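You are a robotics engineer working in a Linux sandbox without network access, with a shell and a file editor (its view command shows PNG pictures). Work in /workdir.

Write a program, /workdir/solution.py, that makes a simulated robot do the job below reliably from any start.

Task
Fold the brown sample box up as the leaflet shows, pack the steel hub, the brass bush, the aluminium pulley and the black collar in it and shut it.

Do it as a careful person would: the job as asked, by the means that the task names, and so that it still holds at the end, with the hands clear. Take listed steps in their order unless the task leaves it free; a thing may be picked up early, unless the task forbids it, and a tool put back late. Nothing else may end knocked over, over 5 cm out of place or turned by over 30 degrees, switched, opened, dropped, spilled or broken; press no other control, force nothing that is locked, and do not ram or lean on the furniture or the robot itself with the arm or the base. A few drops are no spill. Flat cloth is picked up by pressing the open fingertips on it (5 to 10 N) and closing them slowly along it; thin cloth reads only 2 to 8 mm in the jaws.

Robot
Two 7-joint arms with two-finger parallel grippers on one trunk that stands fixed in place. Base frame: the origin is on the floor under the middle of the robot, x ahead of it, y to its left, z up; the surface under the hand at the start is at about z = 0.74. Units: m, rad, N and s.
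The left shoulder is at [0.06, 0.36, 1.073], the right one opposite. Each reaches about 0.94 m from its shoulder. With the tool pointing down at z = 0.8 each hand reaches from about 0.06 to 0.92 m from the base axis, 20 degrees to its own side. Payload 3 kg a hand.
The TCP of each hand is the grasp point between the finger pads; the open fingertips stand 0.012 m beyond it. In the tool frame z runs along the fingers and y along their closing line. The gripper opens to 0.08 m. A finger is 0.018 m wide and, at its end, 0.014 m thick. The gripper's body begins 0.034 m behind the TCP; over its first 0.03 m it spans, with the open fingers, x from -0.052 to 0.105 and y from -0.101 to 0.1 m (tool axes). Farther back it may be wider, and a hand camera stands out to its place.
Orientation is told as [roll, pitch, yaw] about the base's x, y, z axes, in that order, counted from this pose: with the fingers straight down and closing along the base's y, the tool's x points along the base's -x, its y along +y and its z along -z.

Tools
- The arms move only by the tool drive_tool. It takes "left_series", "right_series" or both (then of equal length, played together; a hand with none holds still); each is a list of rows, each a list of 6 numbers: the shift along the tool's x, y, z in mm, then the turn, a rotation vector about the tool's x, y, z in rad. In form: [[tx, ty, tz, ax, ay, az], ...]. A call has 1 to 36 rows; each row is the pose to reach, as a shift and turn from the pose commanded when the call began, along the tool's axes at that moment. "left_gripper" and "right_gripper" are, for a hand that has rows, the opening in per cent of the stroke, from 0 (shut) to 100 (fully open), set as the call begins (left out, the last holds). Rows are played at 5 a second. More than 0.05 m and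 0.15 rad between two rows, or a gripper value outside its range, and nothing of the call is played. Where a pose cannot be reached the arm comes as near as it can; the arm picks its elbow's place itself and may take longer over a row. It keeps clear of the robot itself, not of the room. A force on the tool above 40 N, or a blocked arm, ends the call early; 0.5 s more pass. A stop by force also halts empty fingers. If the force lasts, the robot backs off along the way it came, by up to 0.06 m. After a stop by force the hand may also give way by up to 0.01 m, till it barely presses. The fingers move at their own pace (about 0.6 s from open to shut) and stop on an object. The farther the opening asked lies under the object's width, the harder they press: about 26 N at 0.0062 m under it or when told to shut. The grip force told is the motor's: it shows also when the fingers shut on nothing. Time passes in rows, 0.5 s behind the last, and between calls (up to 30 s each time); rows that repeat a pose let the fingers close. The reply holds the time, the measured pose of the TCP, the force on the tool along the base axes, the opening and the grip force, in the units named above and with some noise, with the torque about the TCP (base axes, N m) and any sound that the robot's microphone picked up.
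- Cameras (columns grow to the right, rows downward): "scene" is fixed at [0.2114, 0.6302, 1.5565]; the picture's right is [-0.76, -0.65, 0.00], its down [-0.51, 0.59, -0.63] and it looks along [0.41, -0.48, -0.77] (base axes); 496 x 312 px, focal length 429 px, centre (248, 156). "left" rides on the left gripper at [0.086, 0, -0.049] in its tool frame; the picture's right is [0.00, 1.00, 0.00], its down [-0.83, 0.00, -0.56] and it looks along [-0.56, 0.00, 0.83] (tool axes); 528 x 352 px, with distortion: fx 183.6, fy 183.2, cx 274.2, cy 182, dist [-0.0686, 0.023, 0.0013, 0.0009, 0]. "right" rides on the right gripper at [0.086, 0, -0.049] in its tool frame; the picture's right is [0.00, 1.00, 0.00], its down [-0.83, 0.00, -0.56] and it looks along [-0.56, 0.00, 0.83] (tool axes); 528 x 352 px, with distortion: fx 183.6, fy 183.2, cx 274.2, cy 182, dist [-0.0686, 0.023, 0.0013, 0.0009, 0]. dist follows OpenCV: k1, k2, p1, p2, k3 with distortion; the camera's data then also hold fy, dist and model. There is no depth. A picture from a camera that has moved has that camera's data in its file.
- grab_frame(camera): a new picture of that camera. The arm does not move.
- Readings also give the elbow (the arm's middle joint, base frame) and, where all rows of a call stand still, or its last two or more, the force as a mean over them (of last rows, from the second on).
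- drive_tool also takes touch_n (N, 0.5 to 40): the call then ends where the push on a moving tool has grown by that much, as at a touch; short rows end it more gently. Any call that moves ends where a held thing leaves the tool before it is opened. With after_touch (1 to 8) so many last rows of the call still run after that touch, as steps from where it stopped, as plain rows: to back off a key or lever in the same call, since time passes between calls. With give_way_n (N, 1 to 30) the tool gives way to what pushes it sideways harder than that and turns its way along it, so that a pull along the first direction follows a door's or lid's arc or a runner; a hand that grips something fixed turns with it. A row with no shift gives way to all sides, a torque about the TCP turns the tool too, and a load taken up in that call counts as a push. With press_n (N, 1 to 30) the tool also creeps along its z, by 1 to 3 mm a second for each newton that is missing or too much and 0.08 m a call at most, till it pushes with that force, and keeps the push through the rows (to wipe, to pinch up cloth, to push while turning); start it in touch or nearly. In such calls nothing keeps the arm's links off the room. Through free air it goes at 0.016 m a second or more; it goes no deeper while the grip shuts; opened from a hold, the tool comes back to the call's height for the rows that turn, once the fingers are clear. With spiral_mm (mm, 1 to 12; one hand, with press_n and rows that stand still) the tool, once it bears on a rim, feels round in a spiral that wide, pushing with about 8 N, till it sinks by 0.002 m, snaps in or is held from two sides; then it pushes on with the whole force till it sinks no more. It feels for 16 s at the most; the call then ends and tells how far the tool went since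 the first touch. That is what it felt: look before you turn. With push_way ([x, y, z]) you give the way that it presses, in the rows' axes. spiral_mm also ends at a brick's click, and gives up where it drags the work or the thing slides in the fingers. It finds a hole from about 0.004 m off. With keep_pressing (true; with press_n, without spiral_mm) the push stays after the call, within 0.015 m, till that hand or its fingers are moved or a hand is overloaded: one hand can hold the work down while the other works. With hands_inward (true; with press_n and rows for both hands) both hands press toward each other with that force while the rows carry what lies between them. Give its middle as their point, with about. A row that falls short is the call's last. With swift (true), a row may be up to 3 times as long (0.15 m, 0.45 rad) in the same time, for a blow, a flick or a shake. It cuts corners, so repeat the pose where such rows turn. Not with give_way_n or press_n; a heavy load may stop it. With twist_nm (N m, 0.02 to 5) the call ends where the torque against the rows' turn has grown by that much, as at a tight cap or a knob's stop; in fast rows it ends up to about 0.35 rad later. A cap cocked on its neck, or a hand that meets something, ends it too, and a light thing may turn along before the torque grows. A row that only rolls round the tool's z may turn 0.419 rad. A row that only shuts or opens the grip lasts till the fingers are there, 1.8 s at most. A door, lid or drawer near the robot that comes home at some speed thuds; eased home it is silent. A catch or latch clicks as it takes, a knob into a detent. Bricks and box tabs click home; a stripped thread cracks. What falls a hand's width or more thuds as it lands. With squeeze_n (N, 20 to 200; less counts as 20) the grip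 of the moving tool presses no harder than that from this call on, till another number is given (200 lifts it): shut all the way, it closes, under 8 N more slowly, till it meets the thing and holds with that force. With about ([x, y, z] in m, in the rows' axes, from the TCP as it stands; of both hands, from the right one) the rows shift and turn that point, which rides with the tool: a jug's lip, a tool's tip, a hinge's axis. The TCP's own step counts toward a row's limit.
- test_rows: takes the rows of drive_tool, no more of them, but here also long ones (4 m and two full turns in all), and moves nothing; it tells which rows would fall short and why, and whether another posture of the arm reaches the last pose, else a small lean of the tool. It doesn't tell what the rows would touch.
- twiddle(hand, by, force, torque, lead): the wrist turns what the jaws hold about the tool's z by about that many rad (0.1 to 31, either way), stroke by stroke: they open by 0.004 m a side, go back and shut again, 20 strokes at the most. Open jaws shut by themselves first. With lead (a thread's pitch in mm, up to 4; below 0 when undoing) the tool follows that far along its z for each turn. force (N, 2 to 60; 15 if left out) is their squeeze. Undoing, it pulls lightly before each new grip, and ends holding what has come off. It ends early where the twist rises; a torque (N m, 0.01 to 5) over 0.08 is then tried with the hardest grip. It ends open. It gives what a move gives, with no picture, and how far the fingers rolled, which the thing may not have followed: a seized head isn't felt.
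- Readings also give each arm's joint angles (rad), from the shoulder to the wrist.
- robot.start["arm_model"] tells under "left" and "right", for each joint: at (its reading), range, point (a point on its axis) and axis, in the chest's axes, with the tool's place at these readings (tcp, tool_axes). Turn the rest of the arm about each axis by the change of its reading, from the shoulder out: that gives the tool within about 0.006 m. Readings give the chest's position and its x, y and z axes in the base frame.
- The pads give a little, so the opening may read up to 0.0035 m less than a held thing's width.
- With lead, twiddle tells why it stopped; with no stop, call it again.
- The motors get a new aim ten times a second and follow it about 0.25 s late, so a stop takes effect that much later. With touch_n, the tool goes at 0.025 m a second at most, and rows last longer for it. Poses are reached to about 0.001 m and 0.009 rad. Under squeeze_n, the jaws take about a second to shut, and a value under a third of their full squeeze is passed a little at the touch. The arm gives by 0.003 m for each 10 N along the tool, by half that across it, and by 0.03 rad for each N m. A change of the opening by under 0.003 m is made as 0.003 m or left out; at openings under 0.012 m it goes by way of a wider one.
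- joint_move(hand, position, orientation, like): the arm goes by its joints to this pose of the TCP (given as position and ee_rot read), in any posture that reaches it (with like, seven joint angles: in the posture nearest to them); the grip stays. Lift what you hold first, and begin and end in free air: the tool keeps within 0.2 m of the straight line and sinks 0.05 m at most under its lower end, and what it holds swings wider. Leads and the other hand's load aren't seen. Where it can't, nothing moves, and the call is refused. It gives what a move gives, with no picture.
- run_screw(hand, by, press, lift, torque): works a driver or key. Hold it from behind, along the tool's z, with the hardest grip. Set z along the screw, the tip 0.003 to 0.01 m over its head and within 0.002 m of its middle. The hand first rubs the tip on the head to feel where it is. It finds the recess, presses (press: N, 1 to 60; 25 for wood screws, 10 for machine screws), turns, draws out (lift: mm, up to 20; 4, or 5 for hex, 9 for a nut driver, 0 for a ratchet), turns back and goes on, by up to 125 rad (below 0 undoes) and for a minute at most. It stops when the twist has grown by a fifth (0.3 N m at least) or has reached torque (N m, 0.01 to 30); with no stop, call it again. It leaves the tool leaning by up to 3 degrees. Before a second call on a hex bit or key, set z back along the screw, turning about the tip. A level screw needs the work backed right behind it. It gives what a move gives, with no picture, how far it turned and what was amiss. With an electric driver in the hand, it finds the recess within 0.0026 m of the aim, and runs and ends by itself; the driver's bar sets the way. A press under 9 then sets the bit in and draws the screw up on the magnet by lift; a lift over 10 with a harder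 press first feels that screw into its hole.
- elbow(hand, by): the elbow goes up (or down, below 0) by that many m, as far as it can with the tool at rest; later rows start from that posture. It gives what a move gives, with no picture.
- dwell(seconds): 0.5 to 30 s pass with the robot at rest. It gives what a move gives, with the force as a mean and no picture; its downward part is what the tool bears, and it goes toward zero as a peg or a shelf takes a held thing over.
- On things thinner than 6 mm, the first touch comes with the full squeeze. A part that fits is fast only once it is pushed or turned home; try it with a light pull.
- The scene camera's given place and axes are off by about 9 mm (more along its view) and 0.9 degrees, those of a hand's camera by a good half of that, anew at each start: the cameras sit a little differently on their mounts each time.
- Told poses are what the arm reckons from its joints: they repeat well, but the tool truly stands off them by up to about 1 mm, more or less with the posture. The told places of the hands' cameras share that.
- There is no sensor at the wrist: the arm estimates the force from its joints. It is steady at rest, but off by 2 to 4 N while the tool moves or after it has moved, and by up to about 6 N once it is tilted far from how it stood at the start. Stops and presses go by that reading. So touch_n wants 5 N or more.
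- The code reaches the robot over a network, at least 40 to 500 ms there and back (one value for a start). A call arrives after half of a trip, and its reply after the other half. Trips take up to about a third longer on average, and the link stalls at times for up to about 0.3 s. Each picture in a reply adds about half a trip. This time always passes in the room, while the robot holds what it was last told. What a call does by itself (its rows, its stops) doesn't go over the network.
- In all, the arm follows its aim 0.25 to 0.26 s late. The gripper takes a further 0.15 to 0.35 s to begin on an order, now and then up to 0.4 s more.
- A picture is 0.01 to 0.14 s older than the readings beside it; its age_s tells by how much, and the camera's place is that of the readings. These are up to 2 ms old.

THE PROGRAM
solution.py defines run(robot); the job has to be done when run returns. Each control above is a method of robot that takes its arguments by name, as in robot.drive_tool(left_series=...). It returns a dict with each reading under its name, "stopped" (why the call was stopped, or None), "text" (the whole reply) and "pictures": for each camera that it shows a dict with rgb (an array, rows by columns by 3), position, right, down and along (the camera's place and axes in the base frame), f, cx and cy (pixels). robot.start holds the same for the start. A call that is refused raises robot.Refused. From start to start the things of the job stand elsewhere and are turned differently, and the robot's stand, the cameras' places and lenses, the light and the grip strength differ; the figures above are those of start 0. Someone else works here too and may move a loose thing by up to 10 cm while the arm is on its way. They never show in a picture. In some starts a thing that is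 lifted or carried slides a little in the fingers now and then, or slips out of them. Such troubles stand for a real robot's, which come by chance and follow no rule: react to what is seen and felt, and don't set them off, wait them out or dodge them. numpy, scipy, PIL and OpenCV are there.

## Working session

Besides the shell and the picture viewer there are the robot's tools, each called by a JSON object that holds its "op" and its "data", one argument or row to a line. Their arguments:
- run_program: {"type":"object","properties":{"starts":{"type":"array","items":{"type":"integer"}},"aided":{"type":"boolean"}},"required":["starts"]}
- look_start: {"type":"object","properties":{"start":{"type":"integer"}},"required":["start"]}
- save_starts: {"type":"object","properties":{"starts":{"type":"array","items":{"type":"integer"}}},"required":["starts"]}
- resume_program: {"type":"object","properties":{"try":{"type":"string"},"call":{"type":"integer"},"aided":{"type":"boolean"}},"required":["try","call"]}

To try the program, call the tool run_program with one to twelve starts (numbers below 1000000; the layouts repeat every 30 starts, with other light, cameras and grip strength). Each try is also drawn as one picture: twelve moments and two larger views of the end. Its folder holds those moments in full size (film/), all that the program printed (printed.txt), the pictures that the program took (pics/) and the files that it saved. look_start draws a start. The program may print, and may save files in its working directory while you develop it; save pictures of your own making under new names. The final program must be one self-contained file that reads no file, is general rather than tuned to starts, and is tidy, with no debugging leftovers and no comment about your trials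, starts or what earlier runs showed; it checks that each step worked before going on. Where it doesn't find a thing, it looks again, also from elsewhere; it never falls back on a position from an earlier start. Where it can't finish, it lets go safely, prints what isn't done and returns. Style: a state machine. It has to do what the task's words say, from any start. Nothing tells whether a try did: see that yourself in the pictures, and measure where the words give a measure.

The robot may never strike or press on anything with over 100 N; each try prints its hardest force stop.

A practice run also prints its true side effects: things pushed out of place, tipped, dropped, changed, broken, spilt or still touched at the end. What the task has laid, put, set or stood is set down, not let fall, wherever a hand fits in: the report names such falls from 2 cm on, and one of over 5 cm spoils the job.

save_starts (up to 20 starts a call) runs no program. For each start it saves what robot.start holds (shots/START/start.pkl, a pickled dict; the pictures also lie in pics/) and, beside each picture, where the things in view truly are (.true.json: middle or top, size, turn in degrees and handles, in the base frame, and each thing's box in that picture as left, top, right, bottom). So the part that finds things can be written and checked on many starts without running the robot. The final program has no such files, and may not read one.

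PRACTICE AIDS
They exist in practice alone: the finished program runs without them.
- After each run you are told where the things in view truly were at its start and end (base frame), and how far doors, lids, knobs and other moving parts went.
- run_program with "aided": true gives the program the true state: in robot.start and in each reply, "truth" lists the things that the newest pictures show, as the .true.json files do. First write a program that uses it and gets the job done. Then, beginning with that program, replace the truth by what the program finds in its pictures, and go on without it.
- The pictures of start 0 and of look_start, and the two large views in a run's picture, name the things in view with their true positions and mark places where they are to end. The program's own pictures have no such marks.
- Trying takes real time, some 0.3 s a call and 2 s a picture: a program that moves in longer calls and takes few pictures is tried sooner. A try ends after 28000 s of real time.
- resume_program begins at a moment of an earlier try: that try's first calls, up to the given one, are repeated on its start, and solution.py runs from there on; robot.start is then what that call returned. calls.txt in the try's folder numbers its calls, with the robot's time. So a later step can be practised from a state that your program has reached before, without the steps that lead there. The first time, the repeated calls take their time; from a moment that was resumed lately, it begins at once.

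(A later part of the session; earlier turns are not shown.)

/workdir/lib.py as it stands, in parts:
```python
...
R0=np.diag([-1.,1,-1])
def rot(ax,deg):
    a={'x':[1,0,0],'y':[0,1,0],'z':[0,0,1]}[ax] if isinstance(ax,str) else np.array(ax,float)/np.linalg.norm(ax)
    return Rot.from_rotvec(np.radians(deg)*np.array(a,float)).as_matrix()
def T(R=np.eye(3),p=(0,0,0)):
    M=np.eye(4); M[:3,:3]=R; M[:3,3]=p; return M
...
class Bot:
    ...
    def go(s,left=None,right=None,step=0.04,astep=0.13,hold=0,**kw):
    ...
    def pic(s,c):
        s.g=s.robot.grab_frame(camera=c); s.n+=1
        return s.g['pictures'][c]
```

View /workdir/v/a.png

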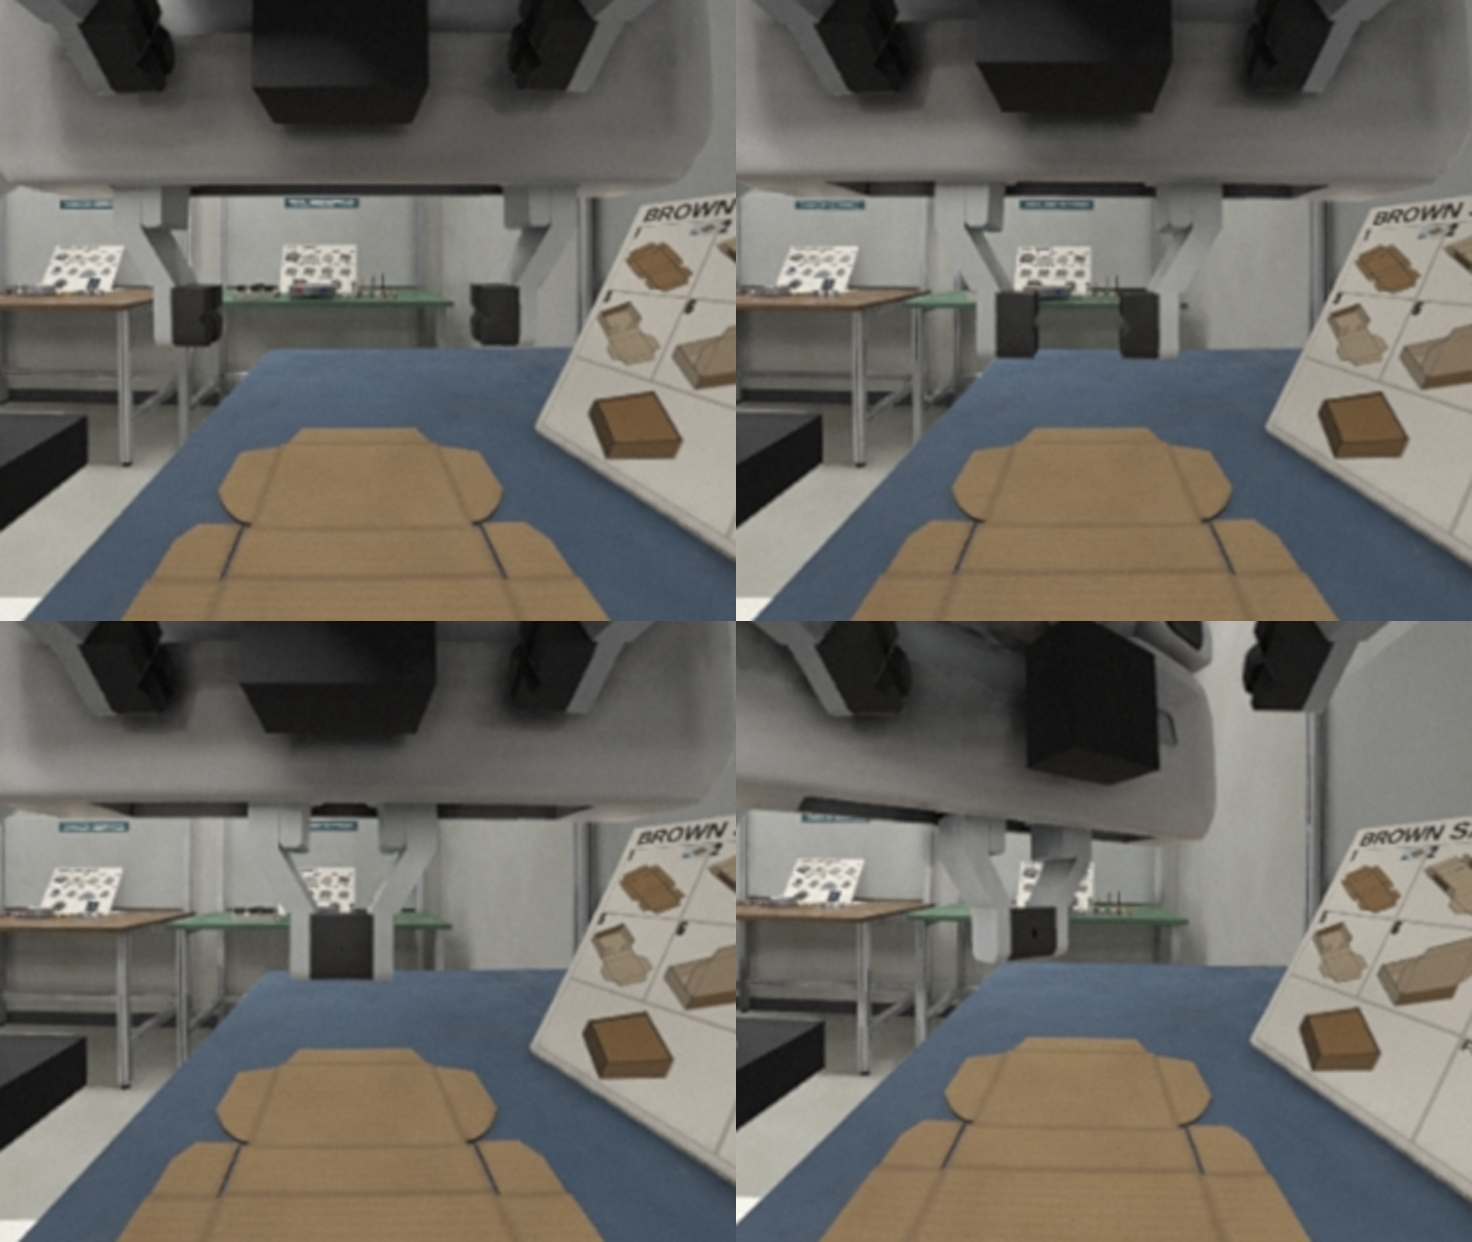

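```bash
cd /workdir; cat >> lib.py <<'EOF'
SH={'left side':'Ls','right side':'Rs','left front ear':'Lf','right front ear':'Rf','left back ear':'Lb','right back ear':'Rb','front wall':'F','wall top':'Top','inner wall':'In','back wall':'B','lid':'Lid','left lid wing':'Lw','right lid wing':'Rw','lid flap':'Fl'}
def tr(r):
    out=[]
    for t in r.get('truth',[]):
        n=t['name'].replace('brown sample box','').strip()
        if n=='': out.insert(0,f"box{t['centre']} y{t['yaw']} t{t['tilt']}")
        elif n in SH and abs(t['now'])>0.4: out.append(f"{SH[n]}={t['now']}")
    return ' '.join(out)
def log(b,tag='',h='left'):
    r=b.r
    print(f"[{b.n}] {tag} p={np.array(r[h+'_position'])} F={r[h+'_contact_force']} w={r[h+'_width']} | {tr(r)}", [l for l in r['text'].split('\n') if 'sound' in l.lower() or 'heard' in l.lower()] or '')
def truebox(r):
    th={t['name'].replace('brown sample box','').strip():t for t in r['truth']}
    loc={'left side':(-110.6,0),'right side':(110.6,0),'back wall':(0,100.8),'front wall':(0,-100.8),'inner wall':(0,-155.1),'left back ear':(-110.5,100.2),'right back ear':(110.5,100.2),'left front ear':(-110.5,-102.4),'right front ear':(110.5,-102.4),'lid':(0,196.5),'left lid wing':(-100.4,199.3),'right lid wing':(100.4,199.3),'lid flap':(0,287.3),'':(0,0)}
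    A=np.array([loc[k] for k in th if k in loc])/1000; B=np.array([th[k]['centre'][:2] for k in th if k in loc])
    a=(A-A.mean(0))@[1,1j]; c=(B-B.mean(0))@[1,1j]
    y=np.angle((a.conj()*c).sum()); R=rot('z',np.degrees(y))
    o=B.mean(0)-R[:2,:2]@A.mean(0)
    return T(R,[o[0],o[1],0.74])
EOF
cat > solution.py <<'EOF'
import sys; sys.path.insert(0,'/workdir')
from lib import *
def run(robot):
    b=Bot(robot)
    B=truebox(robot.start); print(B)
    # hinge frame: y = outward, x along the hinge, z up
    H=B@T(rot('z',90),[-0.0865,0,0])
    def pose(u,z,tilt,w,side=-1):
        # inner pad's bottom edge of finger (side=-1: inner finger) at (u,z); tilt>0 raises the outer finger
        R=rot('x',tilt)@R0
        return H@T(R,np.array([0,u,z])/1000-R@np.array([0,side*w/2000,0.012]))
    b.go(left=pose(-30,40,-2,80)); log(b,'above')
    b.go(left=pose(-30,10,-2,80),hold=2); log(b,'near')
    b.go(left=pose(-30,-2,-2,80),touch_n=6,step=0.002); log(b,'touch'); print(b.r['text'])
    b.go(left=pose(-30,0,-2,80),hold=3); log(b,'press')
    b.go(left=pose(-30,0,-2,80),hold=3,left_gripper=90); log(b,'close')
    for t in [2,6,10,15,20]:
        b.go(left=pose(-26,0,t,72),hold=1,astep=0.03); log(b,f'tilt {t}')
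    b.pic('scene'); print(tr(b.g))
    for w in [60,45,30]:
        b.go(left=pose(-26,0,20,72),hold=2,left_gripper=w/0.8); log(b,f'w {w}')
    b.pic('scene'); print(tr(b.g))
    b.pic('left'); print(tr(b.g))
    b.go(left=pose(-26,0,20,72),hold=4,left_gripper=100); log(b,f'open')
    b.go(left=pose(-26,100,20,72)); log(b,f'up')
    b.pic('left'); print(tr(b.g))
EOF
```

```text
(no output)
```

{"op": "run_program", "data": {
  "starts": [13],
  "aided": true
}}

```text
start 13: the program ran to its end; ended at 26 s after 19 calls; force stops 0; side effects: none; picture: runs/005_start13/film.png
truly, at the start (base frame, m): brown sample box middle [0.508, 0.151, 0.741], turned 0.0 degrees; steel hub middle [0.575, -0.122, 0.75], turned 137.0 degrees; brown sample box inside top [0.508, 0.153, 0.743], turned 0.0 degrees; brass bush middle [0.431, -0.043, 0.75], turned -177.0 degrees; aluminium pulley middle [0.55, -0.251, 0.75], turned -21.0 degrees; black collar middle [0.46, -0.185, 0.748], turned 71.0 degrees; brown sample box back wall middle [0.508, 0.252, 0.741], turned to -0.0 degrees (shut 90.0, open 0.0); brown sample box right back ear middle [0.618, 0.252, 0.741], turned to 0.0 degrees (shut 90.0, open 0.0); brown sample box right side middle [0.619, 0.152, 0.741], turned to 0.0 degrees (shut 90.0, open 0.0); brown sample box lid middle [0.508, 0.348, 0.741], turned to 0.0 degrees (shut 90.0, open 0.0); brown sample box right lid wing middle [0.608, 0.351, 0.741], turned to 0.0 degrees (shut 90.0, open 0.0); brown sample box left back ear middle [0.398, 0.251, 0.741], turned to 0.0 degrees (shut 90.0, open 0.0); brown sample box left side middle [0.398, 0.151, 0.741], turned to 0.0 degrees (shut 90.0, open 0.0); brown sample box left lid wing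 middle [0.407, 0.35, 0.741], turned to 0.0 degrees (shut 90.0, open 0.0); brown sample box front wall middle [0.509, 0.051, 0.741], turned to -0.0 degrees (shut 90.0, open 0.0); brown sample box right front ear middle [0.619, 0.049, 0.741], turned to -0.0 degrees (shut 90.0, open 0.0)
truly, at the end (base frame, m): brown sample box middle [0.522, 0.152, 0.742], turned 1.0 degrees; steel hub middle [0.575, -0.122, 0.75], turned 137.0 degrees; brown sample box inside top [0.522, 0.153, 0.743], turned 1.0 degrees; brass bush middle [0.43, -0.043, 0.75], turned -175.0 degrees; aluminium pulley middle [0.55, -0.251, 0.75], turned -21.0 degrees; black collar middle [0.46, -0.185, 0.748], turned 71.0 degrees; brown sample box left side middle [0.412, 0.15, 0.742], turned to 0.3 degrees (shut 90.0, open 0.0); brown sample box left back ear middle [0.411, 0.25, 0.742], turned to 0.0 degrees (shut 90.0, open 0.0); brown sample box left front ear middle [0.413, 0.048, 0.742], turned to 0.0 degrees (shut 90.0, open 0.0); brown sample box back wall middle [0.521, 0.252, 0.742], turned to -0.0 degrees (shut 90.0, open 0.0); brown sample box front wall middle [0.524, 0.051, 0.742], turned to 0.1 degrees (shut 90.0, open 0.0); brown sample box wall top middle [0.524, 0.024, 0.742], turned to 0.0 degrees (shut 90.0, open 0.0); brown sample box inner wall middle [0.525, -0.003, 0.742], turned to 0.0 degrees (shut 90.0, open 0.0); brown sample box left lid wing middle [0.419, 0.35, 0.742], turned to 0.0 degrees (shut 90.0, open 0.0); brown sample box right side middle [0.633, 0.153, 0.742], turned to 0.1 degrees (shut 90.0, open 0.0); brown sample box lid middle [0.52, 0.348, 0.742], turned to -0.0 degrees (shut 90.0, open 0.0)
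truly, parts that move: brown sample box back wall turns from 90 (shut) to 0 (open) degrees: -0 at the start, -0 to -0 on the way, -0 at the end; brown sample box right back ear turns from 90 (shut) to 0 (open) degrees: 0 at the start, 0 to 0 on the way, 0 at the end; brown sample box right side turns from 90 (shut) to 0 (open) degrees: 0 at the start, 0 to 0.1 on the way, 0.1 at the end; brown sample box lid turns from 90 (shut) to 0 (open) degrees: 0 at the start, 0 to 0 on the way, -0 at the end; brown sample box right lid wing turns from 90 (shut) to 0 (open) degrees: 0 at the start, 0 to 0 on the way, 0 at the end; brown sample box left back ear turns from 90 (shut) to 0 (open) degrees: 0 at the start, 0 to 0 on the way, 0 at the end; brown sample box left side turns from 90 (shut) to 0 (open) degrees: 0 at the start, 0 to 0.3 on the way, 0.3 at the end; brown sample box left lid wing turns from 90 (shut) to 0 (open) degrees: 0 at the start, 0 to 0 on the way, 0 at the end
and): the force on the tool changed by as much as was asked; the commanded pose now lies on the row's line, as far along as the tool got
[3] touch p=[0.4119 0.1509 0.7538] F=[0.2, -0.5, 1.1] w=0.08 | box[0.508, 0.151, 0.741] y0.0 t0 
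clock: 6.2
left_position: [0.4119, 0.1509, 0.7538]
left_ee_rot: [-0.031, -0.002, 1.572]
left_contact_force: [0.2, -0.5, 1.1]
left_ft_torque: [0.05, 0.1, 0.03]
left_width: 0.08
left_finger_force: 0.1
left_joint angles: [0.744, 0.403, -0.12, 2.641, 0.344, 0.082, 1.862]
left_elbow: [0.2128, 0.2331, 1.3321]
right_position: [0.4503, -0.255, 1.0187]
right_ee_rot: [0.0, -0.002, 0.0]
right_contact_force: [-0.9, 1.2, 1.0]
right_ft_torque: [-0.16, -0.05, 0.04]
right_width: 0.08
right_finger_force: 0.1
right_joint angles: [0.133, -0.374, 0.129, 2.606, 0.059, 0.906, 0.216]
right_elbow: [0.0201, -0.3551, 1.397]
left joints allow a turn about the tool's z of: [6.283, -0.873]
chest position: [-0.0001, -0.0001, 1.0728]
chest axes: [[1.0, 0.0, 0.0], [0.0, 1.0, 0.0], [0.0, 0.0, 1.0]]
stopped in row 5 (left hand): the force on the tool changed by as much as was asked; the commanded pose now lies on the row's line, as far along as the tool got
[4] press p=[0.412  0.1511 0.7538] F=[-0.3, 1.6, 9.4] w=0.08 | box[0.509, 0.151, 0.741] y0.0 t0 
[5] close p=[0.4111 0.1502 0.754 ] F=[1.3, -1.4, 10.7] w=0.0722 | box[0.51, 0.152, 0.741] y0.0 t0 
[6] tilt 2 p=[0.4127 0.1507 0.7556] F=[-2.5, -2.0, 6.2] w=0.0717 | box[0.511, 0.152, 0.741] y0.0 t0 
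[7] tilt 6 p=[0.4137 0.1506 0.7586] F=[0.7, 0.4, 7.9] w=0.0718 | box[0.511, 0.152, 0.741] y0.0 t0 
[8] tilt 10 p=[0.415  0.1506 0.7613] F=[-1.1, -1.0, 7.7] w=0.0714 | box[0.511, 0.152, 0.741] y0.0 t0 
[9] tilt 15 p=[0.4169 0.1505 0.7652] F=[-1.4, 0.5, 12.2] w=0.071 | box[0.511, 0.152, 0.741] y0.0 t0 
[10] tilt 20 p=[0.4193 0.1505 0.7687] F=[-0.1, 0.3, 13.9] w=0.0707 | box[0.511, 0.152, 0.741] y0.0 t0 
box[0.511, 0.152, 0.741] y0.0 t0
[12] w 60 p=[0.4205 0.1509 0.7674] F=[2.3, -1.6, 10.8] w=0.0595 | box[0.507, 0.152, 0.741] y0.0 t0 
[13] w 45 p=[0.4192 0.1509 0.7656] F=[3.8, -1.8, 6.9] w=0.0445 | box[0.502, 0.151, 0.741] y0.0 t0 
[14] w 30 p=[0.418  0.151  0.7642] F=[1.7, -2.3, 4.3] w=0.0302 | box[0.499, 0.151, 0.741] y0.0 t0 
box[0.499, 0.151, 0.741] y0.0 t0
box[0.499, 0.151, 0.741] y0.0 t0
[17] open p=[0.4181 0.1503 0.7694] F=[-4.6, -2.4, 16.5] w=0.0779 | box[0.522, 0.151, 0.741] y1.0 t0 
[18] up p=[0.4171 0.1514 0.8632] F=[0.5, -1.5, 0.7] w=0.08 | box[0.522, 0.152, 0.742] y1.0 t0 
box[0.522, 0.152, 0.742] y1.0 t0
```

```bash
cd /workdir; cat > solution.py <<'EOF'
import sys; sys.path.insert(0,'/workdir')
from lib import *
def tip(F,R,p,off=(0,0,12)):
    return F@T(R,(np.array(p,float)-R@np.array(off,float))/1000)
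def run(robot):
    b=Bot(robot)
    B=truebox(robot.start)
    Rr=rot('z',90)@rot('y',-35)@R0
    off=(8.8,0,12)
    b.go(left=tip(B,R0,[-150,40,60]),left_gripper=0,right=tip(B,Rr,[65,-50,60],off),right_gripper=0)
    b.go(right=tip(B,Rr,[65,-50,8],off),left=tip(B,R0,[-146,40,5]))
    b.go(right=tip(B,Rr,[65,-50,-1],off),step=0.003,hold=2); log(b,'hold','right')
    b.go(left=tip(B,R0,[-146,40,-3]),step=0.001,touch_n=5); log(b,'table')
    off=(-8.8,0,12)
    b.go(left=tip(B,R0,[-137,40,0.4],off),hold=2); log(b,'at table')
    for x in [-134,-133,-132.5]:
        b.go(left=tip(B,R0,[x,40,0.4],off),hold=2,step=0.001); log(b,f'x {x}')
    def arc(a,r): return tip(B,R0,[-86.5-r*np.cos(np.radians(a)),40,0.4+r*np.sin(np.radians(a))],off)
    for a in [3,6,10,20,30,40]:
        b.go(left=arc(a,46-a/20),hold=2,step=0.002); log(b,f'a {a}')
    b.pic('scene')
    for x,z in [(-125,20),(-110,25),(-125,25),(-100,30),(-125,30),(-88,33),(-125,33),(-75,33),(-125,33),(-60,25),(-125,25)]:
        b.go(left=tip(B,R0,[x,40,z],off),hold=3,step=0.008); log(b,f'{x} {z}')
    b.r=robot.dwell(seconds=10); log(b,'wait')
    b.r=robot.dwell(seconds=30); log(b,'wait')
EOF
```

```text
(no output)
```

{"op": "run_program", "data": {
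  "starts": [13],
  "aided": true
}}

```text
start 13: the program ran to its end; ended at 91 s after 28 calls; force stops 1, the hardest at 40 N; side effects: sample box is still touched; picture: runs/006_start13/film.png
truly, at the start (base frame, m): brown sample box middle [0.508, 0.151, 0.741], turned 0.0 degrees; steel hub middle [0.575, -0.122, 0.75], turned 137.0 degrees; brown sample box inside top [0.508, 0.153, 0.743], turned 0.0 degrees; brass bush middle [0.431, -0.043, 0.75], turned -177.0 degrees; aluminium pulley middle [0.55, -0.251, 0.75], turned -21.0 degrees; black collar middle [0.46, -0.185, 0.748], turned 71.0 degrees; brown sample box back wall middle [0.508, 0.252, 0.741], turned to -0.0 degrees (shut 90.0, open 0.0); brown sample box right back ear middle [0.618, 0.252, 0.741], turned to 0.0 degrees (shut 90.0, open 0.0); brown sample box right side middle [0.619, 0.152, 0.741], turned to 0.0 degrees (shut 90.0, open 0.0); brown sample box lid middle [0.508, 0.348, 0.741], turned to 0.0 degrees (shut 90.0, open 0.0); brown sample box right lid wing middle [0.608, 0.351, 0.741], turned to 0.0 degrees (shut 90.0, open 0.0); brown sample box left back ear middle [0.398, 0.251, 0.741], turned to 0.0 degrees (shut 90.0, open 0.0); brown sample box left side middle [0.398, 0.151, 0.741], turned to 0.0 degrees (shut 90.0, open 0.0); brown sample box left lid wing middle [0.407, 0.35, 0.741], turned to 0.0 degrees (shut 90.0, open 0.0); brown sample box front wall middle [0.509, 0.051, 0.741], turned to -0.0 degrees (shut 90.0, open 0.0); brown sample box right front ear middle [0.619, 0.049, 0.741], turned to -0.0 degrees (shut 90.0, open 0.0)
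truly, at the end (base frame, m): brown sample box middle [0.512, 0.152, 0.741], turned 0.0 degrees; steel hub middle [0.575, -0.122, 0.75], turned 137.0 degrees; brown sample box inside top [0.512, 0.154, 0.743], turned 0.0 degrees; brass bush middle [0.431, -0.043, 0.75], turned -177.0 degrees; aluminium pulley middle [0.55, -0.251, 0.75], turned -21.0 degrees; black collar middle [0.46, -0.185, 0.748], turned 71.0 degrees; brown sample box left side middle [0.401, 0.152, 0.742], turned to 0.0 degrees (shut 90.0, open 0.0); brown sample box right side middle [0.623, 0.153, 0.742], turned to 0.0 degrees (shut 90.0, open 0.0); brown sample box right front ear middle [0.623, 0.051, 0.742], turned to 0.0 degrees (shut 90.0, open 0.0); brown sample box left back ear middle [0.401, 0.252, 0.742], turned to -0.0 degrees (shut 90.0, open 0.0); brown sample box front wall middle [0.513, 0.052, 0.742], turned to 0.0 degrees (shut 90.0, open 0.0); brown sample box wall top middle [0.513, 0.024, 0.742], turned to -0.0 degrees (shut 90.0, open 0.0); brown sample box inner wall middle [0.513, -0.003, 0.742], turned to -0.0 degrees (shut 90.0, open 0.0); brown sample box left front ear middle [0.402, 0.049, 0.742], turned to -0.0 degrees (shut 90.0, open 0.0); brown sample box back wall middle [0.511, 0.253, 0.741], turned to -0.0 degrees (shut 90.0, open 0.0); brown sample box right back ear middle [0.622, 0.253, 0.742], turned to -0.0 degrees (shut 90.0, open 0.0)
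truly, parts that move: brown sample box back wall turns from 90 (shut) to 0 (open) degrees: -0 at the start, -0 to -0 on the way, -0 at the end; brown sample box right back ear turns from 90 (shut) to 0 (open) degrees: 0 at the start, 0 to 0 on the way, -0 at the end; brown sample box right side turns from 90 (shut) to 0 (open) degrees: 0 at the start, 0 to 0 on the way, 0 at the end; brown sample box lid turns from 90 (shut) to 0 (open) degrees: 0 at the start, 0 to 0 on the way, 0 at the end; brown sample box right lid wing turns from 90 (shut) to 0 (open) degrees: 0 at the start, 0 to 0 on the way, 0 at the end; brown sample box left back ear turns from 90 (shut) to 0 (open) degrees: 0 at the start, 0 to 0 on the way, -0 at the end; brown sample box left side turns from 90 (shut) to 0 (open) degrees: 0 at the start, 0 to 0 on the way, 0 at the end; brown sample box left lid wing turns from 90 (shut) to 0 (open) degrees: 0 at the start, 0 to 0 on the way, 0 at the end
 8 (left hand): the force on the tool passed its limit at 40 N (the readings are from after the stop); the commanded pose is now the measured one
[4] table p=[0.3624 0.1908 0.7523] F=[1.5, -2.9, 1.8] w=0.0099 | box[0.509, 0.152, 0.741] y0.0 t0 
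[5] at table p=[0.3624 0.1908 0.7521] F=[0.8, -2.1, 2.7] w=0.0 | box[0.509, 0.152, 0.741] y0.0 t0 
[6] x -134 p=[0.3651 0.1911 0.7523] F=[0.9, -0.7, -1.8] w=0.0 | box[0.509, 0.152, 0.742] y0.0 t0 
[7] x -133 p=[0.3666 0.1906 0.7523] F=[-0.1, -0.2, 0.6] w=0.0 | box[0.51, 0.152, 0.742] y0.0 t0 
[8] x -132.5 p=[0.3672 0.191  0.7523] F=[-0.9, -0.9, -0.9] w=0.0 | box[0.511, 0.152, 0.742] y0.0 t0 
[9] a 3 p=[0.3673 0.1911 0.7544] F=[1.3, -0.1, -1.4] w=0.0 | box[0.511, 0.152, 0.742] y0.0 t0 
[10] a 6 p=[0.3669 0.1909 0.7567] F=[1.9, -1.3, -1.0] w=0.0 | box[0.511, 0.152, 0.741] y0.0 t0 
[11] a 10 p=[0.3682 0.1906 0.7603] F=[1.0, -1.3, -0.4] w=0.0 | box[0.511, 0.152, 0.741] y0.0 t0 
[12] a 20 p=[0.3709 0.1906 0.7676] F=[1.0, -0.8, -1.4] w=0.0 | box[0.511, 0.152, 0.741] y0.0 t0 
[13] a 30 p=[0.3748 0.1909 0.7745] F=[0.8, -0.3, -0.8] w=0.0 | box[0.511, 0.152, 0.741] y0.0 t0 
[14] a 40 p=[0.3794 0.1906 0.7807] F=[0.2, 0.7, 0.1] w=0.0 | box[0.511, 0.152, 0.741] y0.0 t0 
[16] -125 20 p=[0.3749 0.1907 0.772 ] F=[1.4, -1.9, 1.1] w=0.0 | box[0.511, 0.152, 0.741] y0.0 t0 
[17] -110 25 p=[0.3894 0.1913 0.7767] F=[-0.6, -2.0, -1.0] w=0.0 | box[0.511, 0.152, 0.741] y0.0 t0 
[18] -125 25 p=[0.3743 0.1912 0.7768] F=[4.1, -2.1, 0.3] w=0.0 | box[0.511, 0.152, 0.741] y0.0 t0 
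[19] -100 30 p=[0.3994 0.1909 0.7814] F=[2.2, -1.0, 0.4] w=0.0 | box[0.511, 0.152, 0.741] y0.0 t0 
[20] -125 30 p=[0.3743 0.1905 0.7818] F=[2.4, -1.7, 0.1] w=0.0 | box[0.511, 0.152, 0.741] y0.0 t0 
[21] -88 33 p=[0.4107 0.1913 0.7849] F=[0.8, -0.9, 1.3] w=0.0 | box[0.512, 0.152, 0.741] y0.0 t0 
[22] -125 33 p=[0.3744 0.1908 0.7852] F=[2.5, -1.3, 1.0] w=0.0 | box[0.512, 0.152, 0.741] y0.0 t0 
[23] -75 33 p=[0.4243 0.1913 0.7846] F=[0.1, -1.7, -0.7] w=0.0 | box[0.512, 0.152, 0.742] y0.0 t0 
[24] -125 33 p=[0.3748 0.1912 0.7849] F=[2.0, -1.2, 0.4] w=0.0 | box[0.512, 0.152, 0.741] y0.0 t0 
[25] -60 25 p=[0.4395 0.1913 0.7769] F=[-1.0, -1.4, -0.6] w=0.0 | box[0.512, 0.152, 0.741] y0.0 t0 
[26] -125 25 p=[0.3744 0.1911 0.7767] F=[2.4, -1.3, 0.4] w=0.0 | box[0.512, 0.152, 0.741] y0.0 t0 
[26] wait p=[0.3744 0.1911 0.7767] F=[2.6, -1.4, 0.4] w=0.0 | box[0.512, 0.152, 0.742] y0.0 t0 
[26] wait p=[0.3744 0.1911 0.7767] F=[2.5, -1.4, 0.5] w=0.0 | box[0.512, 0.152, 0.741] y0.0 t0
```

```bash
cd /workdir; head -14 runs/006_start13/printed.txt | cut -c1-300; ls runs/006_start13/film; python3 -c "
import cv2
a=cv2.imread('runs/006_start13/film.png'); print(a.shape)"
```

```text
[3] hold p=[0.5739 0.1019 0.7586] F=[-3.4, 0.0, 13.2] w=0.0 | box[0.509, 0.152, 0.741] y0.0 t0 
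STOPPED stopped in row 8 (left hand): the force on the tool passed its limit at 40 N (the readings are from after the stop); the commanded pose is now the measured one
[4] table p=[0.3624 0.1908 0.7523] F=[1.5, -2.9, 1.8] w=0.0099 | box[0.509, 0.152, 0.741] y0.0 t0 
[5] at table p=[0.3624 0.1908 0.7521] F=[0.8, -2.1, 2.7] w=0.0 | box[0.509, 0.152, 0.741] y0.0 t0 
[6] x -134 p=[0.3651 0.1911 0.7523] F=[0.9, -0.7, -1.8] w=0.0 | box[0.509, 0.152, 0.742] y0.0 t0 
[7] x -133 p=[0.3666 0.1906 0.7523] F=[-0.1, -0.2, 0.6] w=0.0 | box[0.51, 0.152, 0.742] y0.0 t0 
[8] x -132.5 p=[0.3672 0.191  0.7523] F=[-0.9, -0.9, -0.9] w=0.0 | box[0.511, 0.152, 0.742] y0.0 t0 
[9] a 3 p=[0.3673 0.1911 0.7544] F=[1.3, -0.1, -1.4] w=0.0 | box[0.511, 0.152, 0.742] y0.0 t0 
[10] a 6 p=[0.3669 0.1909 0.7567] F=[1.9, -1.3, -1.0] w=0.0 | box[0.511, 0.152, 0.741] y0.0 t0 
[11] a 10 p=[0.3682 0.1906 0.7603] F=[1.0, -1.3, -0.4] w=0.0 | box[0.511, 0.152, 0.741] y0.0 t0 
[12] a 20 p=[0.3709 0.1906 0.7676] F=[1.0, -0.8, -1.4] w=0.0 | box[0.511, 0.152, 0.741] y0.0 t0 
[13] a 30 p=[0.3748 0.1909 0.7745] F=[0.8, -0.3, -0.8] w=0.0 | box[0.511, 0.152, 0.741] y0.0 t0 
[14] a 40 p=[0.3794 0.1906 0.7807] F=[0.2, 0.7, 0.1] w=0.0 | box[0.511, 0.152, 0.741] y0.0 t0 
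[16] -125 20 p=[0.3749 0.1907 0.772 ] F=[1.4, -1.9, 1.1] w=0.0 | box[0.511, 0.152, 0.741] y0.0 t0 
00_0s.png
01_6s.png
02_11s.png
03_17s.png
04_22s.png
05_24s.png
06_36s.png
07_43s.png
08_50s.png
09_60s.png
10_91s.png
11_91s.png
(1000, 1280, 3)
```

View /workdir/runs/006_start13/film.png

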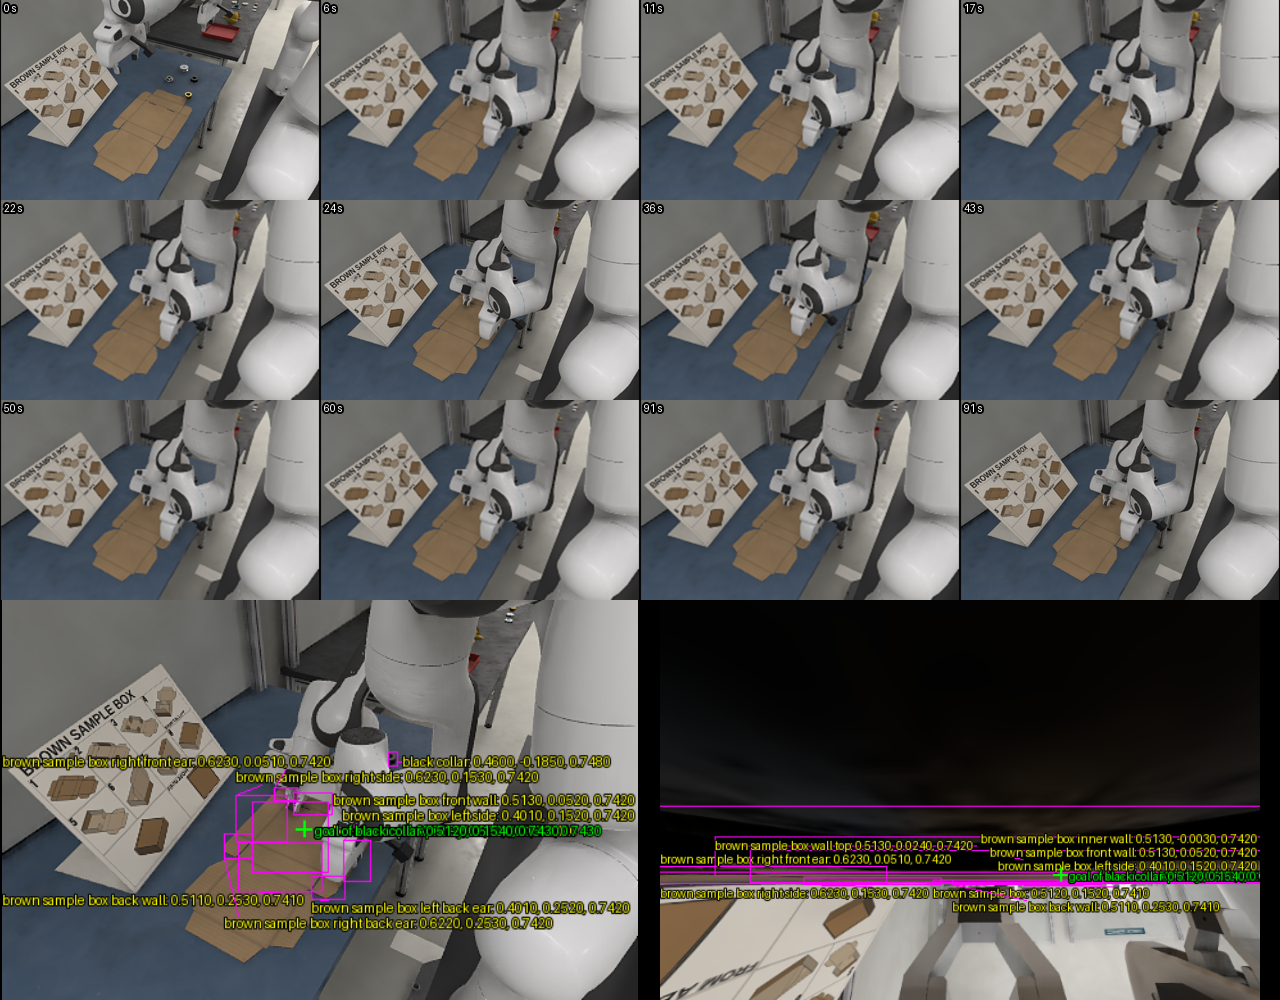

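```bash
cd /workdir; cat >> lib.py <<'EOF'
def tip(F,R,p,off=(0,0,12)):
    return F@T(R,(np.array(p,float)-R@np.array(off,float))/1000)
EOF
cat > solution.py <<'EOF'
import sys; sys.path.insert(0,'/workdir')
from lib import *
def run(robot):
    b=Bot(robot)
    B=truebox(robot.start)
    Rr=rot('z',90)@rot('y',-8)@R0
    off=(8.8,0,12)
    b.go(left=tip(B,R0,[-150,40,60]),left_gripper=0,right=tip(B,Rr,[70,-55,60],off),right_gripper=0)
    b.go(right=tip(B,Rr,[70,-55,8],off),left=tip(B,R0,[-146,40,5]))
    b.go(right=tip(B,Rr,[70,-55,-1],off),step=0.003,hold=2); log(b,'hold','right')
    off=(-8.8,0,12)
    b.go(left=tip(B,R0,[-137,40,0.4],off),hold=2,step=0.003); log(b,'at table')
    for x in [-134,-133,-132.5]:
        b.go(left=tip(B,R0,[x,40,0.4],off),hold=2,step=0.001); log(b,f'x {x}')
    def arc(a,r): return tip(B,R0,[-86.5-r*np.cos(np.radians(a)),40,0.4+r*np.sin(np.radians(a))],off)
    for a in [3,6,10,20,30,40]:
        b.go(left=arc(a,46-a/20),hold=2,step=0.002); log(b,f'a {a}')
    if b.r['truth'] and 'Ls' not in tr(b.r): return
    for x,z in [(-125,20),(-110,25),(-125,25),(-100,30),(-125,30),(-88,33),(-125,33),(-75,33),(-125,33),(-62,25),(-125,25)]:
        b.go(left=tip(B,R0,[x,40,z],off),hold=3,step=0.008); log(b,f'{x} {z}')
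    b.r=robot.dwell(seconds=10); log(b,'wait')
    b.r=robot.dwell(seconds=30); log(b,'wait')
EOF
```

```text
(no output)
```

{"op": "run_program", "data": {
  "starts": [13],
  "aided": true
}}

```text
start 13: the program ran to its end; ended at 22 s after 13 calls; force stops 1, the hardest at 40 N; side effects: sample box is still touched; picture: runs/007_start13/film.png
truly, at the start (base frame, m): brown sample box middle [0.508, 0.151, 0.741], turned 0.0 degrees; steel hub middle [0.575, -0.122, 0.75], turned 137.0 degrees; brown sample box inside top [0.508, 0.153, 0.743], turned 0.0 degrees; brass bush middle [0.431, -0.043, 0.75], turned -177.0 degrees; aluminium pulley middle [0.55, -0.251, 0.75], turned -21.0 degrees; black collar middle [0.46, -0.185, 0.748], turned 71.0 degrees; brown sample box back wall middle [0.508, 0.252, 0.741], turned to -0.0 degrees (shut 90.0, open 0.0); brown sample box right back ear middle [0.618, 0.252, 0.741], turned to 0.0 degrees (shut 90.0, open 0.0); brown sample box right side middle [0.619, 0.152, 0.741], turned to 0.0 degrees (shut 90.0, open 0.0); brown sample box lid middle [0.508, 0.348, 0.741], turned to 0.0 degrees (shut 90.0, open 0.0); brown sample box right lid wing middle [0.608, 0.351, 0.741], turned to 0.0 degrees (shut 90.0, open 0.0); brown sample box left back ear middle [0.398, 0.251, 0.741], turned to 0.0 degrees (shut 90.0, open 0.0); brown sample box left side middle [0.398, 0.151, 0.741], turned to 0.0 degrees (shut 90.0, open 0.0); brown sample box left lid wing middle [0.407, 0.35, 0.741], turned to 0.0 degrees (shut 90.0, open 0.0); brown sample box front wall middle [0.509, 0.051, 0.741], turned to -0.0 degrees (shut 90.0, open 0.0); brown sample box right front ear middle [0.619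, 0.049, 0.741], turned to -0.0 degrees (shut 90.0, open 0.0)
truly, at the end (base frame, m): brown sample box middle [0.511, 0.152, 0.742], turned 0.0 degrees; steel hub middle [0.575, -0.122, 0.75], turned 137.0 degrees; brown sample box inside top [0.511, 0.154, 0.743], turned 0.0 degrees; brass bush middle [0.431, -0.043, 0.75], turned -177.0 degrees; aluminium pulley middle [0.55, -0.251, 0.75], turned -21.0 degrees; black collar middle [0.46, -0.185, 0.748], turned 71.0 degrees; brown sample box left side middle [0.401, 0.152, 0.741], turned to -0.0 degrees (shut 90.0, open 0.0); brown sample box right side middle [0.622, 0.153, 0.742], turned to 0.0 degrees (shut 90.0, open 0.0); brown sample box right front ear middle [0.622, 0.05, 0.742], turned to 0.0 degrees (shut 90.0, open 0.0); brown sample box left back ear middle [0.4, 0.252, 0.742], turned to 0.0 degrees (shut 90.0, open 0.0); brown sample box front wall middle [0.512, 0.051, 0.742], turned to 0.0 degrees (shut 90.0, open 0.0); brown sample box wall top middle [0.512, 0.024, 0.742], turned to -0.0 degrees (shut 90.0, open 0.0); brown sample box inner wall middle [0.512, -0.003, 0.742], turned to -0.0 degrees (shut 90.0, open 0.0); brown sample box left front ear middle [0.401, 0.049, 0.742], turned to 0.0 degrees (shut 90.0, open 0.0); brown sample box back wall middle [0.511, 0.253, 0.742], turned to 0.0 degrees (shut 90.0, open 0.0); brown sample box right back ear middle [0.621, 0.253, 0.742], turned to 0.0 degrees (shut 90.0, open 0.0)
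truly, parts that move: brown sample box back wall turns from 90 (shut) to 0 (open) degrees: -0 at the start, -0 to -0 on the way, 0 at the end; brown sample box right back ear turns from 90 (shut) to 0 (open) degrees: 0 at the start, 0 to 0 on the way, 0 at the end; brown sample box right side turns from 90 (shut) to 0 (open) degrees: 0 at the start, 0 to 0 on the way, 0 at the end; brown sample box lid turns from 90 (shut) to 0 (open) degrees: 0 at the start, 0 to 0 on the way, 0 at the end; brown sample box right lid wing turns from 90 (shut) to 0 (open) degrees: 0 at the start, 0 to 0 on the way, 0 at the end; brown sample box left back ear turns from 90 (shut) to 0 (open) degrees: 0 at the start, 0 to 0 on the way, 0 at the end; brown sample box left side turns from 90 (shut) to 0 (open) degrees: 0 at the start, 0 to 0 on the way, -0 at the end; brown sample box left lid wing turns from 90 (shut) to 0 (open) degrees: 0 at the start, 0 to 0 on the way, 0 at the end
[3] hold p=[0.5791 0.1042 0.757 ] F=[-2.1, -0.4, 12.2] w=0.0 | box[0.509, 0.152, 0.741] y0.0 t0 
[4] at table p=[0.362  0.1908 0.7525] F=[1.7, -2.0, 1.8] w=0.0 | box[0.509, 0.152, 0.741] y0.0 t0 
STOPPED stopped in row 3 (left hand): the force on the tool passed its limit at 40 N (the readings are from after the stop); the commanded pose is now the measured one
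[5] x -134 p=[0.3631 0.1906 0.7522] F=[1.2, -2.2, 0.6] w=0.0099 | box[0.509, 0.152, 0.741] y0.0 t0 
[6] x -133 p=[0.3661 0.1913 0.7524] F=[-0.5, -1.8, 0.0] w=0.0 | box[0.51, 0.152, 0.742] y0.0 t0 
[7] x -132.5 p=[0.3669 0.1905 0.7525] F=[-0.2, -1.0, 1.2] w=0.0 | box[0.511, 0.152, 0.742] y0.0 t0 
[8] a 3 p=[0.3667 0.1904 0.7544] F=[0.1, -1.8, -0.7] w=0.0 | box[0.511, 0.152, 0.742] y0.0 t0 
[9] a 6 p=[0.3679 0.1912 0.757 ] F=[1.1, -2.1, -1.5] w=0.0 | box[0.511, 0.152, 0.742] y0.0 t0 
[10] a 10 p=[0.3677 0.191  0.7599] F=[2.1, -1.9, -1.4] w=0.0 | box[0.511, 0.152, 0.742] y0.0 t0 
[11] a 20 p=[0.3706 0.1908 0.7676] F=[0.8, -0.5, -0.7] w=0.0 | box[0.511, 0.152, 0.742] y0.0 t0 
[12] a 30 p=[0.3743 0.191  0.7747] F=[1.5, -1.8, -2.0] w=0.0 | box[0.511, 0.152, 0.742] y0.0 t0 
[13] a 40 p=[0.3789 0.1908 0.7805] F=[1.1, -0.7, -0.5] w=0.0 | box[0.511, 0.152, 0.742] y0.0 t0
```

```bash
cd /workdir; cat >> lib.py <<'EOF'
def ang(r,k):
    for t in r['truth']:
        if SH.get(t['name'].replace('brown sample box','').strip())==k: return t['now']
EOF
cat > solution.py <<'EOF'
import sys; sys.path.insert(0,'/workdir')
from lib import *
def run(robot):
    b=Bot(robot)
    B=truebox(robot.start)
    Rr=rot('z',90)@rot('y',-12)@R0
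    offr=(8.8,0,12)
    def pose(u,z,tilt):
        H=B@T(rot('z',90),[-0.0865,0.045,0])
        return tip(H,rot('x',tilt)@R0,[0,u,z],(0,40,12))
    b.go(left=pose(55,40,-4),left_gripper=100,right=tip(B,Rr,[0,-65,60],offr),right_gripper=40)
    b.go(right=tip(B,Rr,[0,-65,8],offr))
    b.go(right=tip(B,Rr,[0,-65,-2],offr),step=0.003,hold=2); log(b,'hold','right')
    for tilt,z0,din,dup,n in [(-4,1.5,4,4,4),(-4,1.5,4,4,1),(-3,1.0,4,2,2),(-2.5,1.0,5,5,2),(-2.5,0.5,5,8,2)]:
        B=truebox(b.r); print('box',B[:2,3],np.degrees(np.arctan2(B[1,0],B[0,0])))
        b.go(left=pose(53,8,tilt)); b.go(left=pose(50,z0,tilt),step=0.003,hold=1); log(b,'down')
        b.go(left=[pose(48,z0,tilt)]+[pose(48-din*(i+1)/n,z0+dup*(i+1)/n,tilt) for i in range(n)]); log(b,f'{tilt,z0,din,dup,n}')
        if ang(b.r,'Ls')>2: break
        b.go(left=pose(53,8,tilt))
    else: return
    B=truebox(b.r)
    for u,z in [(42,12),(38,18),(33,22),(42,18),(25,22),(40,22),(12,30),(40,30),(2,32),(40,32)]:
        b.go(left=pose(u,z,tilt),hold=3,step=0.004); log(b,f'{u} {z}')
EOF
```

```text
(no output)
```

{"op": "run_program", "data": {
  "starts": [13],
  "aided": true
}}

```text
start 13: the program ran to its end; ended at 30 s after 23 calls; force stops 1, the hardest at 46 N; side effects: sample box is still touched; picture: runs/008_start13/film.png
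truly, at the start (base frame, m): brown sample box middle [0.508, 0.151, 0.741], turned 0.0 degrees; steel hub middle [0.575, -0.122, 0.75], turned 137.0 degrees; brown sample box inside top [0.508, 0.153, 0.743], turned 0.0 degrees; brass bush middle [0.431, -0.043, 0.75], turned -177.0 degrees; aluminium pulley middle [0.55, -0.251, 0.75], turned -21.0 degrees; black collar middle [0.46, -0.185, 0.748], turned 71.0 degrees; brown sample box back wall middle [0.508, 0.252, 0.741], turned to -0.0 degrees (shut 90.0, open 0.0); brown sample box right back ear middle [0.618, 0.252, 0.741], turned to 0.0 degrees (shut 90.0, open 0.0); brown sample box right side middle [0.619, 0.152, 0.741], turned to 0.0 degrees (shut 90.0, open 0.0); brown sample box lid middle [0.508, 0.348, 0.741], turned to 0.0 degrees (shut 90.0, open 0.0); brown sample box right lid wing middle [0.608, 0.351, 0.741], turned to 0.0 degrees (shut 90.0, open 0.0); brown sample box left back ear middle [0.398, 0.251, 0.741], turned to 0.0 degrees (shut 90.0, open 0.0); brown sample box left side middle [0.398, 0.151, 0.741], turned to 0.0 degrees (shut 90.0, open 0.0); brown sample box left lid wing middle [0.407, 0.35, 0.741], turned to 0.0 degrees (shut 90.0, open 0.0); brown sample box front wall middle [0.509, 0.051, 0.741], turned to -0.0 degrees (shut 90.0, open 0.0); brown sample box right front ear middle [0.619, 0.049, 0.741], turned to -0.0 degrees (shut 90.0, open 0.0)
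truly, at the end (base frame, m): brown sample box middle [0.513, 0.151, 0.741], turned 1.0 degrees; steel hub middle [0.575, -0.122, 0.75], turned 137.0 degrees; brown sample box inside top [0.513, 0.153, 0.743], turned 1.0 degrees; brass bush middle [0.431, -0.043, 0.75], turned -177.0 degrees; aluminium pulley middle [0.55, -0.251, 0.75], turned -21.0 degrees; black collar middle [0.46, -0.185, 0.748], turned 71.0 degrees; brown sample box front wall middle [0.514, 0.05, 0.742], turned to 0.0 degrees (shut 90.0, open 0.0); brown sample box left side middle [0.402, 0.149, 0.742], turned to 0.0 degrees (shut 90.0, open 0.0); brown sample box left back ear middle [0.401, 0.25, 0.742], turned to 0.0 degrees (shut 90.0, open 0.0); brown sample box wall top middle [0.514, 0.023, 0.742], turned to -0.0 degrees (shut 90.0, open 0.0); brown sample box inner wall middle [0.515, -0.004, 0.742], turned to -0.0 degrees (shut 90.0, open 0.0); brown sample box back wall middle [0.511, 0.252, 0.741], turned to 0.0 degrees (shut 90.0, open 0.0); brown sample box left front ear middle [0.404, 0.047, 0.742], turned to 0.0 degrees (shut 90.0, open 0.0); brown sample box right front ear middle [0.625, 0.05, 0.742], turned to 0.0 degrees (shut 90.0, open 0.0); brown sample box right side middle [0.623, 0.153, 0.742], turned to 0.0 degrees (shut 90.0, open 0.0); brown sample box left lid wing middle [0.409, 0.349, 0.741], turned to 0.0 degrees (shut 90.0, open 0.0)
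truly, parts that move: brown sample box back wall turns from 90 (shut) to 0 (open) degrees: -0 at the start, -0 to -0 on the way, 0 at the end; brown sample box right back ear turns from 90 (shut) to 0 (open) degrees: 0 at the start, 0 to 0 on the way, 0 at the end; brown sample box right side turns from 90 (shut) to 0 (open) degrees: 0 at the start, 0 to 0 on the way, 0 at the end; brown sample box lid turns from 90 (shut) to 0 (open) degrees: 0 at the start, 0 to 0 on the way, 0 at the end; brown sample box right lid wing turns from 90 (shut) to 0 (open) degrees: 0 at the start, 0 to 0 on the way, 0 at the end; brown sample box left back ear turns from 90 (shut) to 0 (open) degrees: 0 at the start, 0 to 0 on the way, 0 at the end; brown sample box left side turns from 90 (shut) to 0 (open) degrees: 0 at the start, 0 to 0 on the way, 0 at the end; brown sample box left lid wing turns from 90 (shut) to 0 (open) degrees: 0 at the start, 0 to 0 on the way, 0 at the end
[3] hold p=[0.5093 0.0932 0.7573] F=[-1.3, 0.5, 13.7] w=0.0315 | box[0.509, 0.152, 0.741] y0.0 t0 
box [0.509  0.1519] 0.24231724134255914
STOPPED stopped in row 1 (left hand): the force on the tool passed its limit at 46 N (the readings are from after the stop); the commanded pose is now the measured one
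[5] down p=[0.4111 0.1955 0.7623] F=[-7.3, 3.4, 10.5] w=0.08 | box[0.51, 0.151, 0.741] y1.0 t0 
[6] (-4, 1.5, 4, 4, 4) p=[0.4161 0.197  0.7628] F=[-6.7, 4.5, 3.8] w=0.08 | box[0.511, 0.151, 0.741] y1.0 t0 
box [0.5102 0.151 ] 0.6097357354926091
[9] down p=[0.4124 0.1951 0.7611] F=[-4.2, 6.1, 6.3] w=0.08 | box[0.511, 0.151, 0.742] y1.0 t0 
[10] (-4, 1.5, 4, 4, 1) p=[0.4168 0.1959 0.7625] F=[-7.3, 4.7, 1.2] w=0.08 | box[0.512, 0.151, 0.742] y1.0 t0 
box [0.5106 0.1511] 0.5742734243893394
[13] down p=[0.4125 0.1955 0.7606] F=[-4.9, 5.7, 7.2] w=0.08 | box[0.511, 0.151, 0.741] y1.0 t0 
[14] (-3, 1.0, 4, 2, 2) p=[0.4182 0.1966 0.7602] F=[-5.4, 7.6, 1.8] w=0.08 | box[0.512, 0.151, 0.741] y1.0 t0 
box [0.5113 0.151 ] 0.60812902981914
[17] down p=[0.4146 0.1959 0.7594] F=[-4.2, 7.2, 5.9] w=0.08 | box[0.512, 0.151, 0.741] y1.0 t0 
[18] (-2.5, 1.0, 5, 5, 2) p=[0.4196 0.197  0.7613] F=[-5.7, 5.1, 1.6] w=0.08 | box[0.512, 0.151, 0.741] y1.0 t0 
box [0.512  0.1509] 0.73568295340233
[21] down p=[0.4157 0.1952 0.7594] F=[-2.6, 7.3, 7.9] w=0.08 | box[0.513, 0.151, 0.742] y1.0 t0 
[22] (-2.5, 0.5, 5, 8, 2) p=[0.4197 0.1964 0.7629] F=[-3.9, 6.3, -0.6] w=0.08 | box[0.513, 0.15, 0.741] y1.0 t0
```

```bash
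cd /workdir
sed -i "s/return tip(H,rot('x',tilt)@R0,\[0,u,z\],(0,40,12))/return tip(H,rot('x',tilt)@rot('z',180)@R0,[0,u,z],(0,-40,12))/" solution.py; grep -n "return tip" solution.py
```

```text
10:        return tip(H,rot('x',tilt)@rot('z',180)@R0,[0,u,z],(0,-40,12))
```

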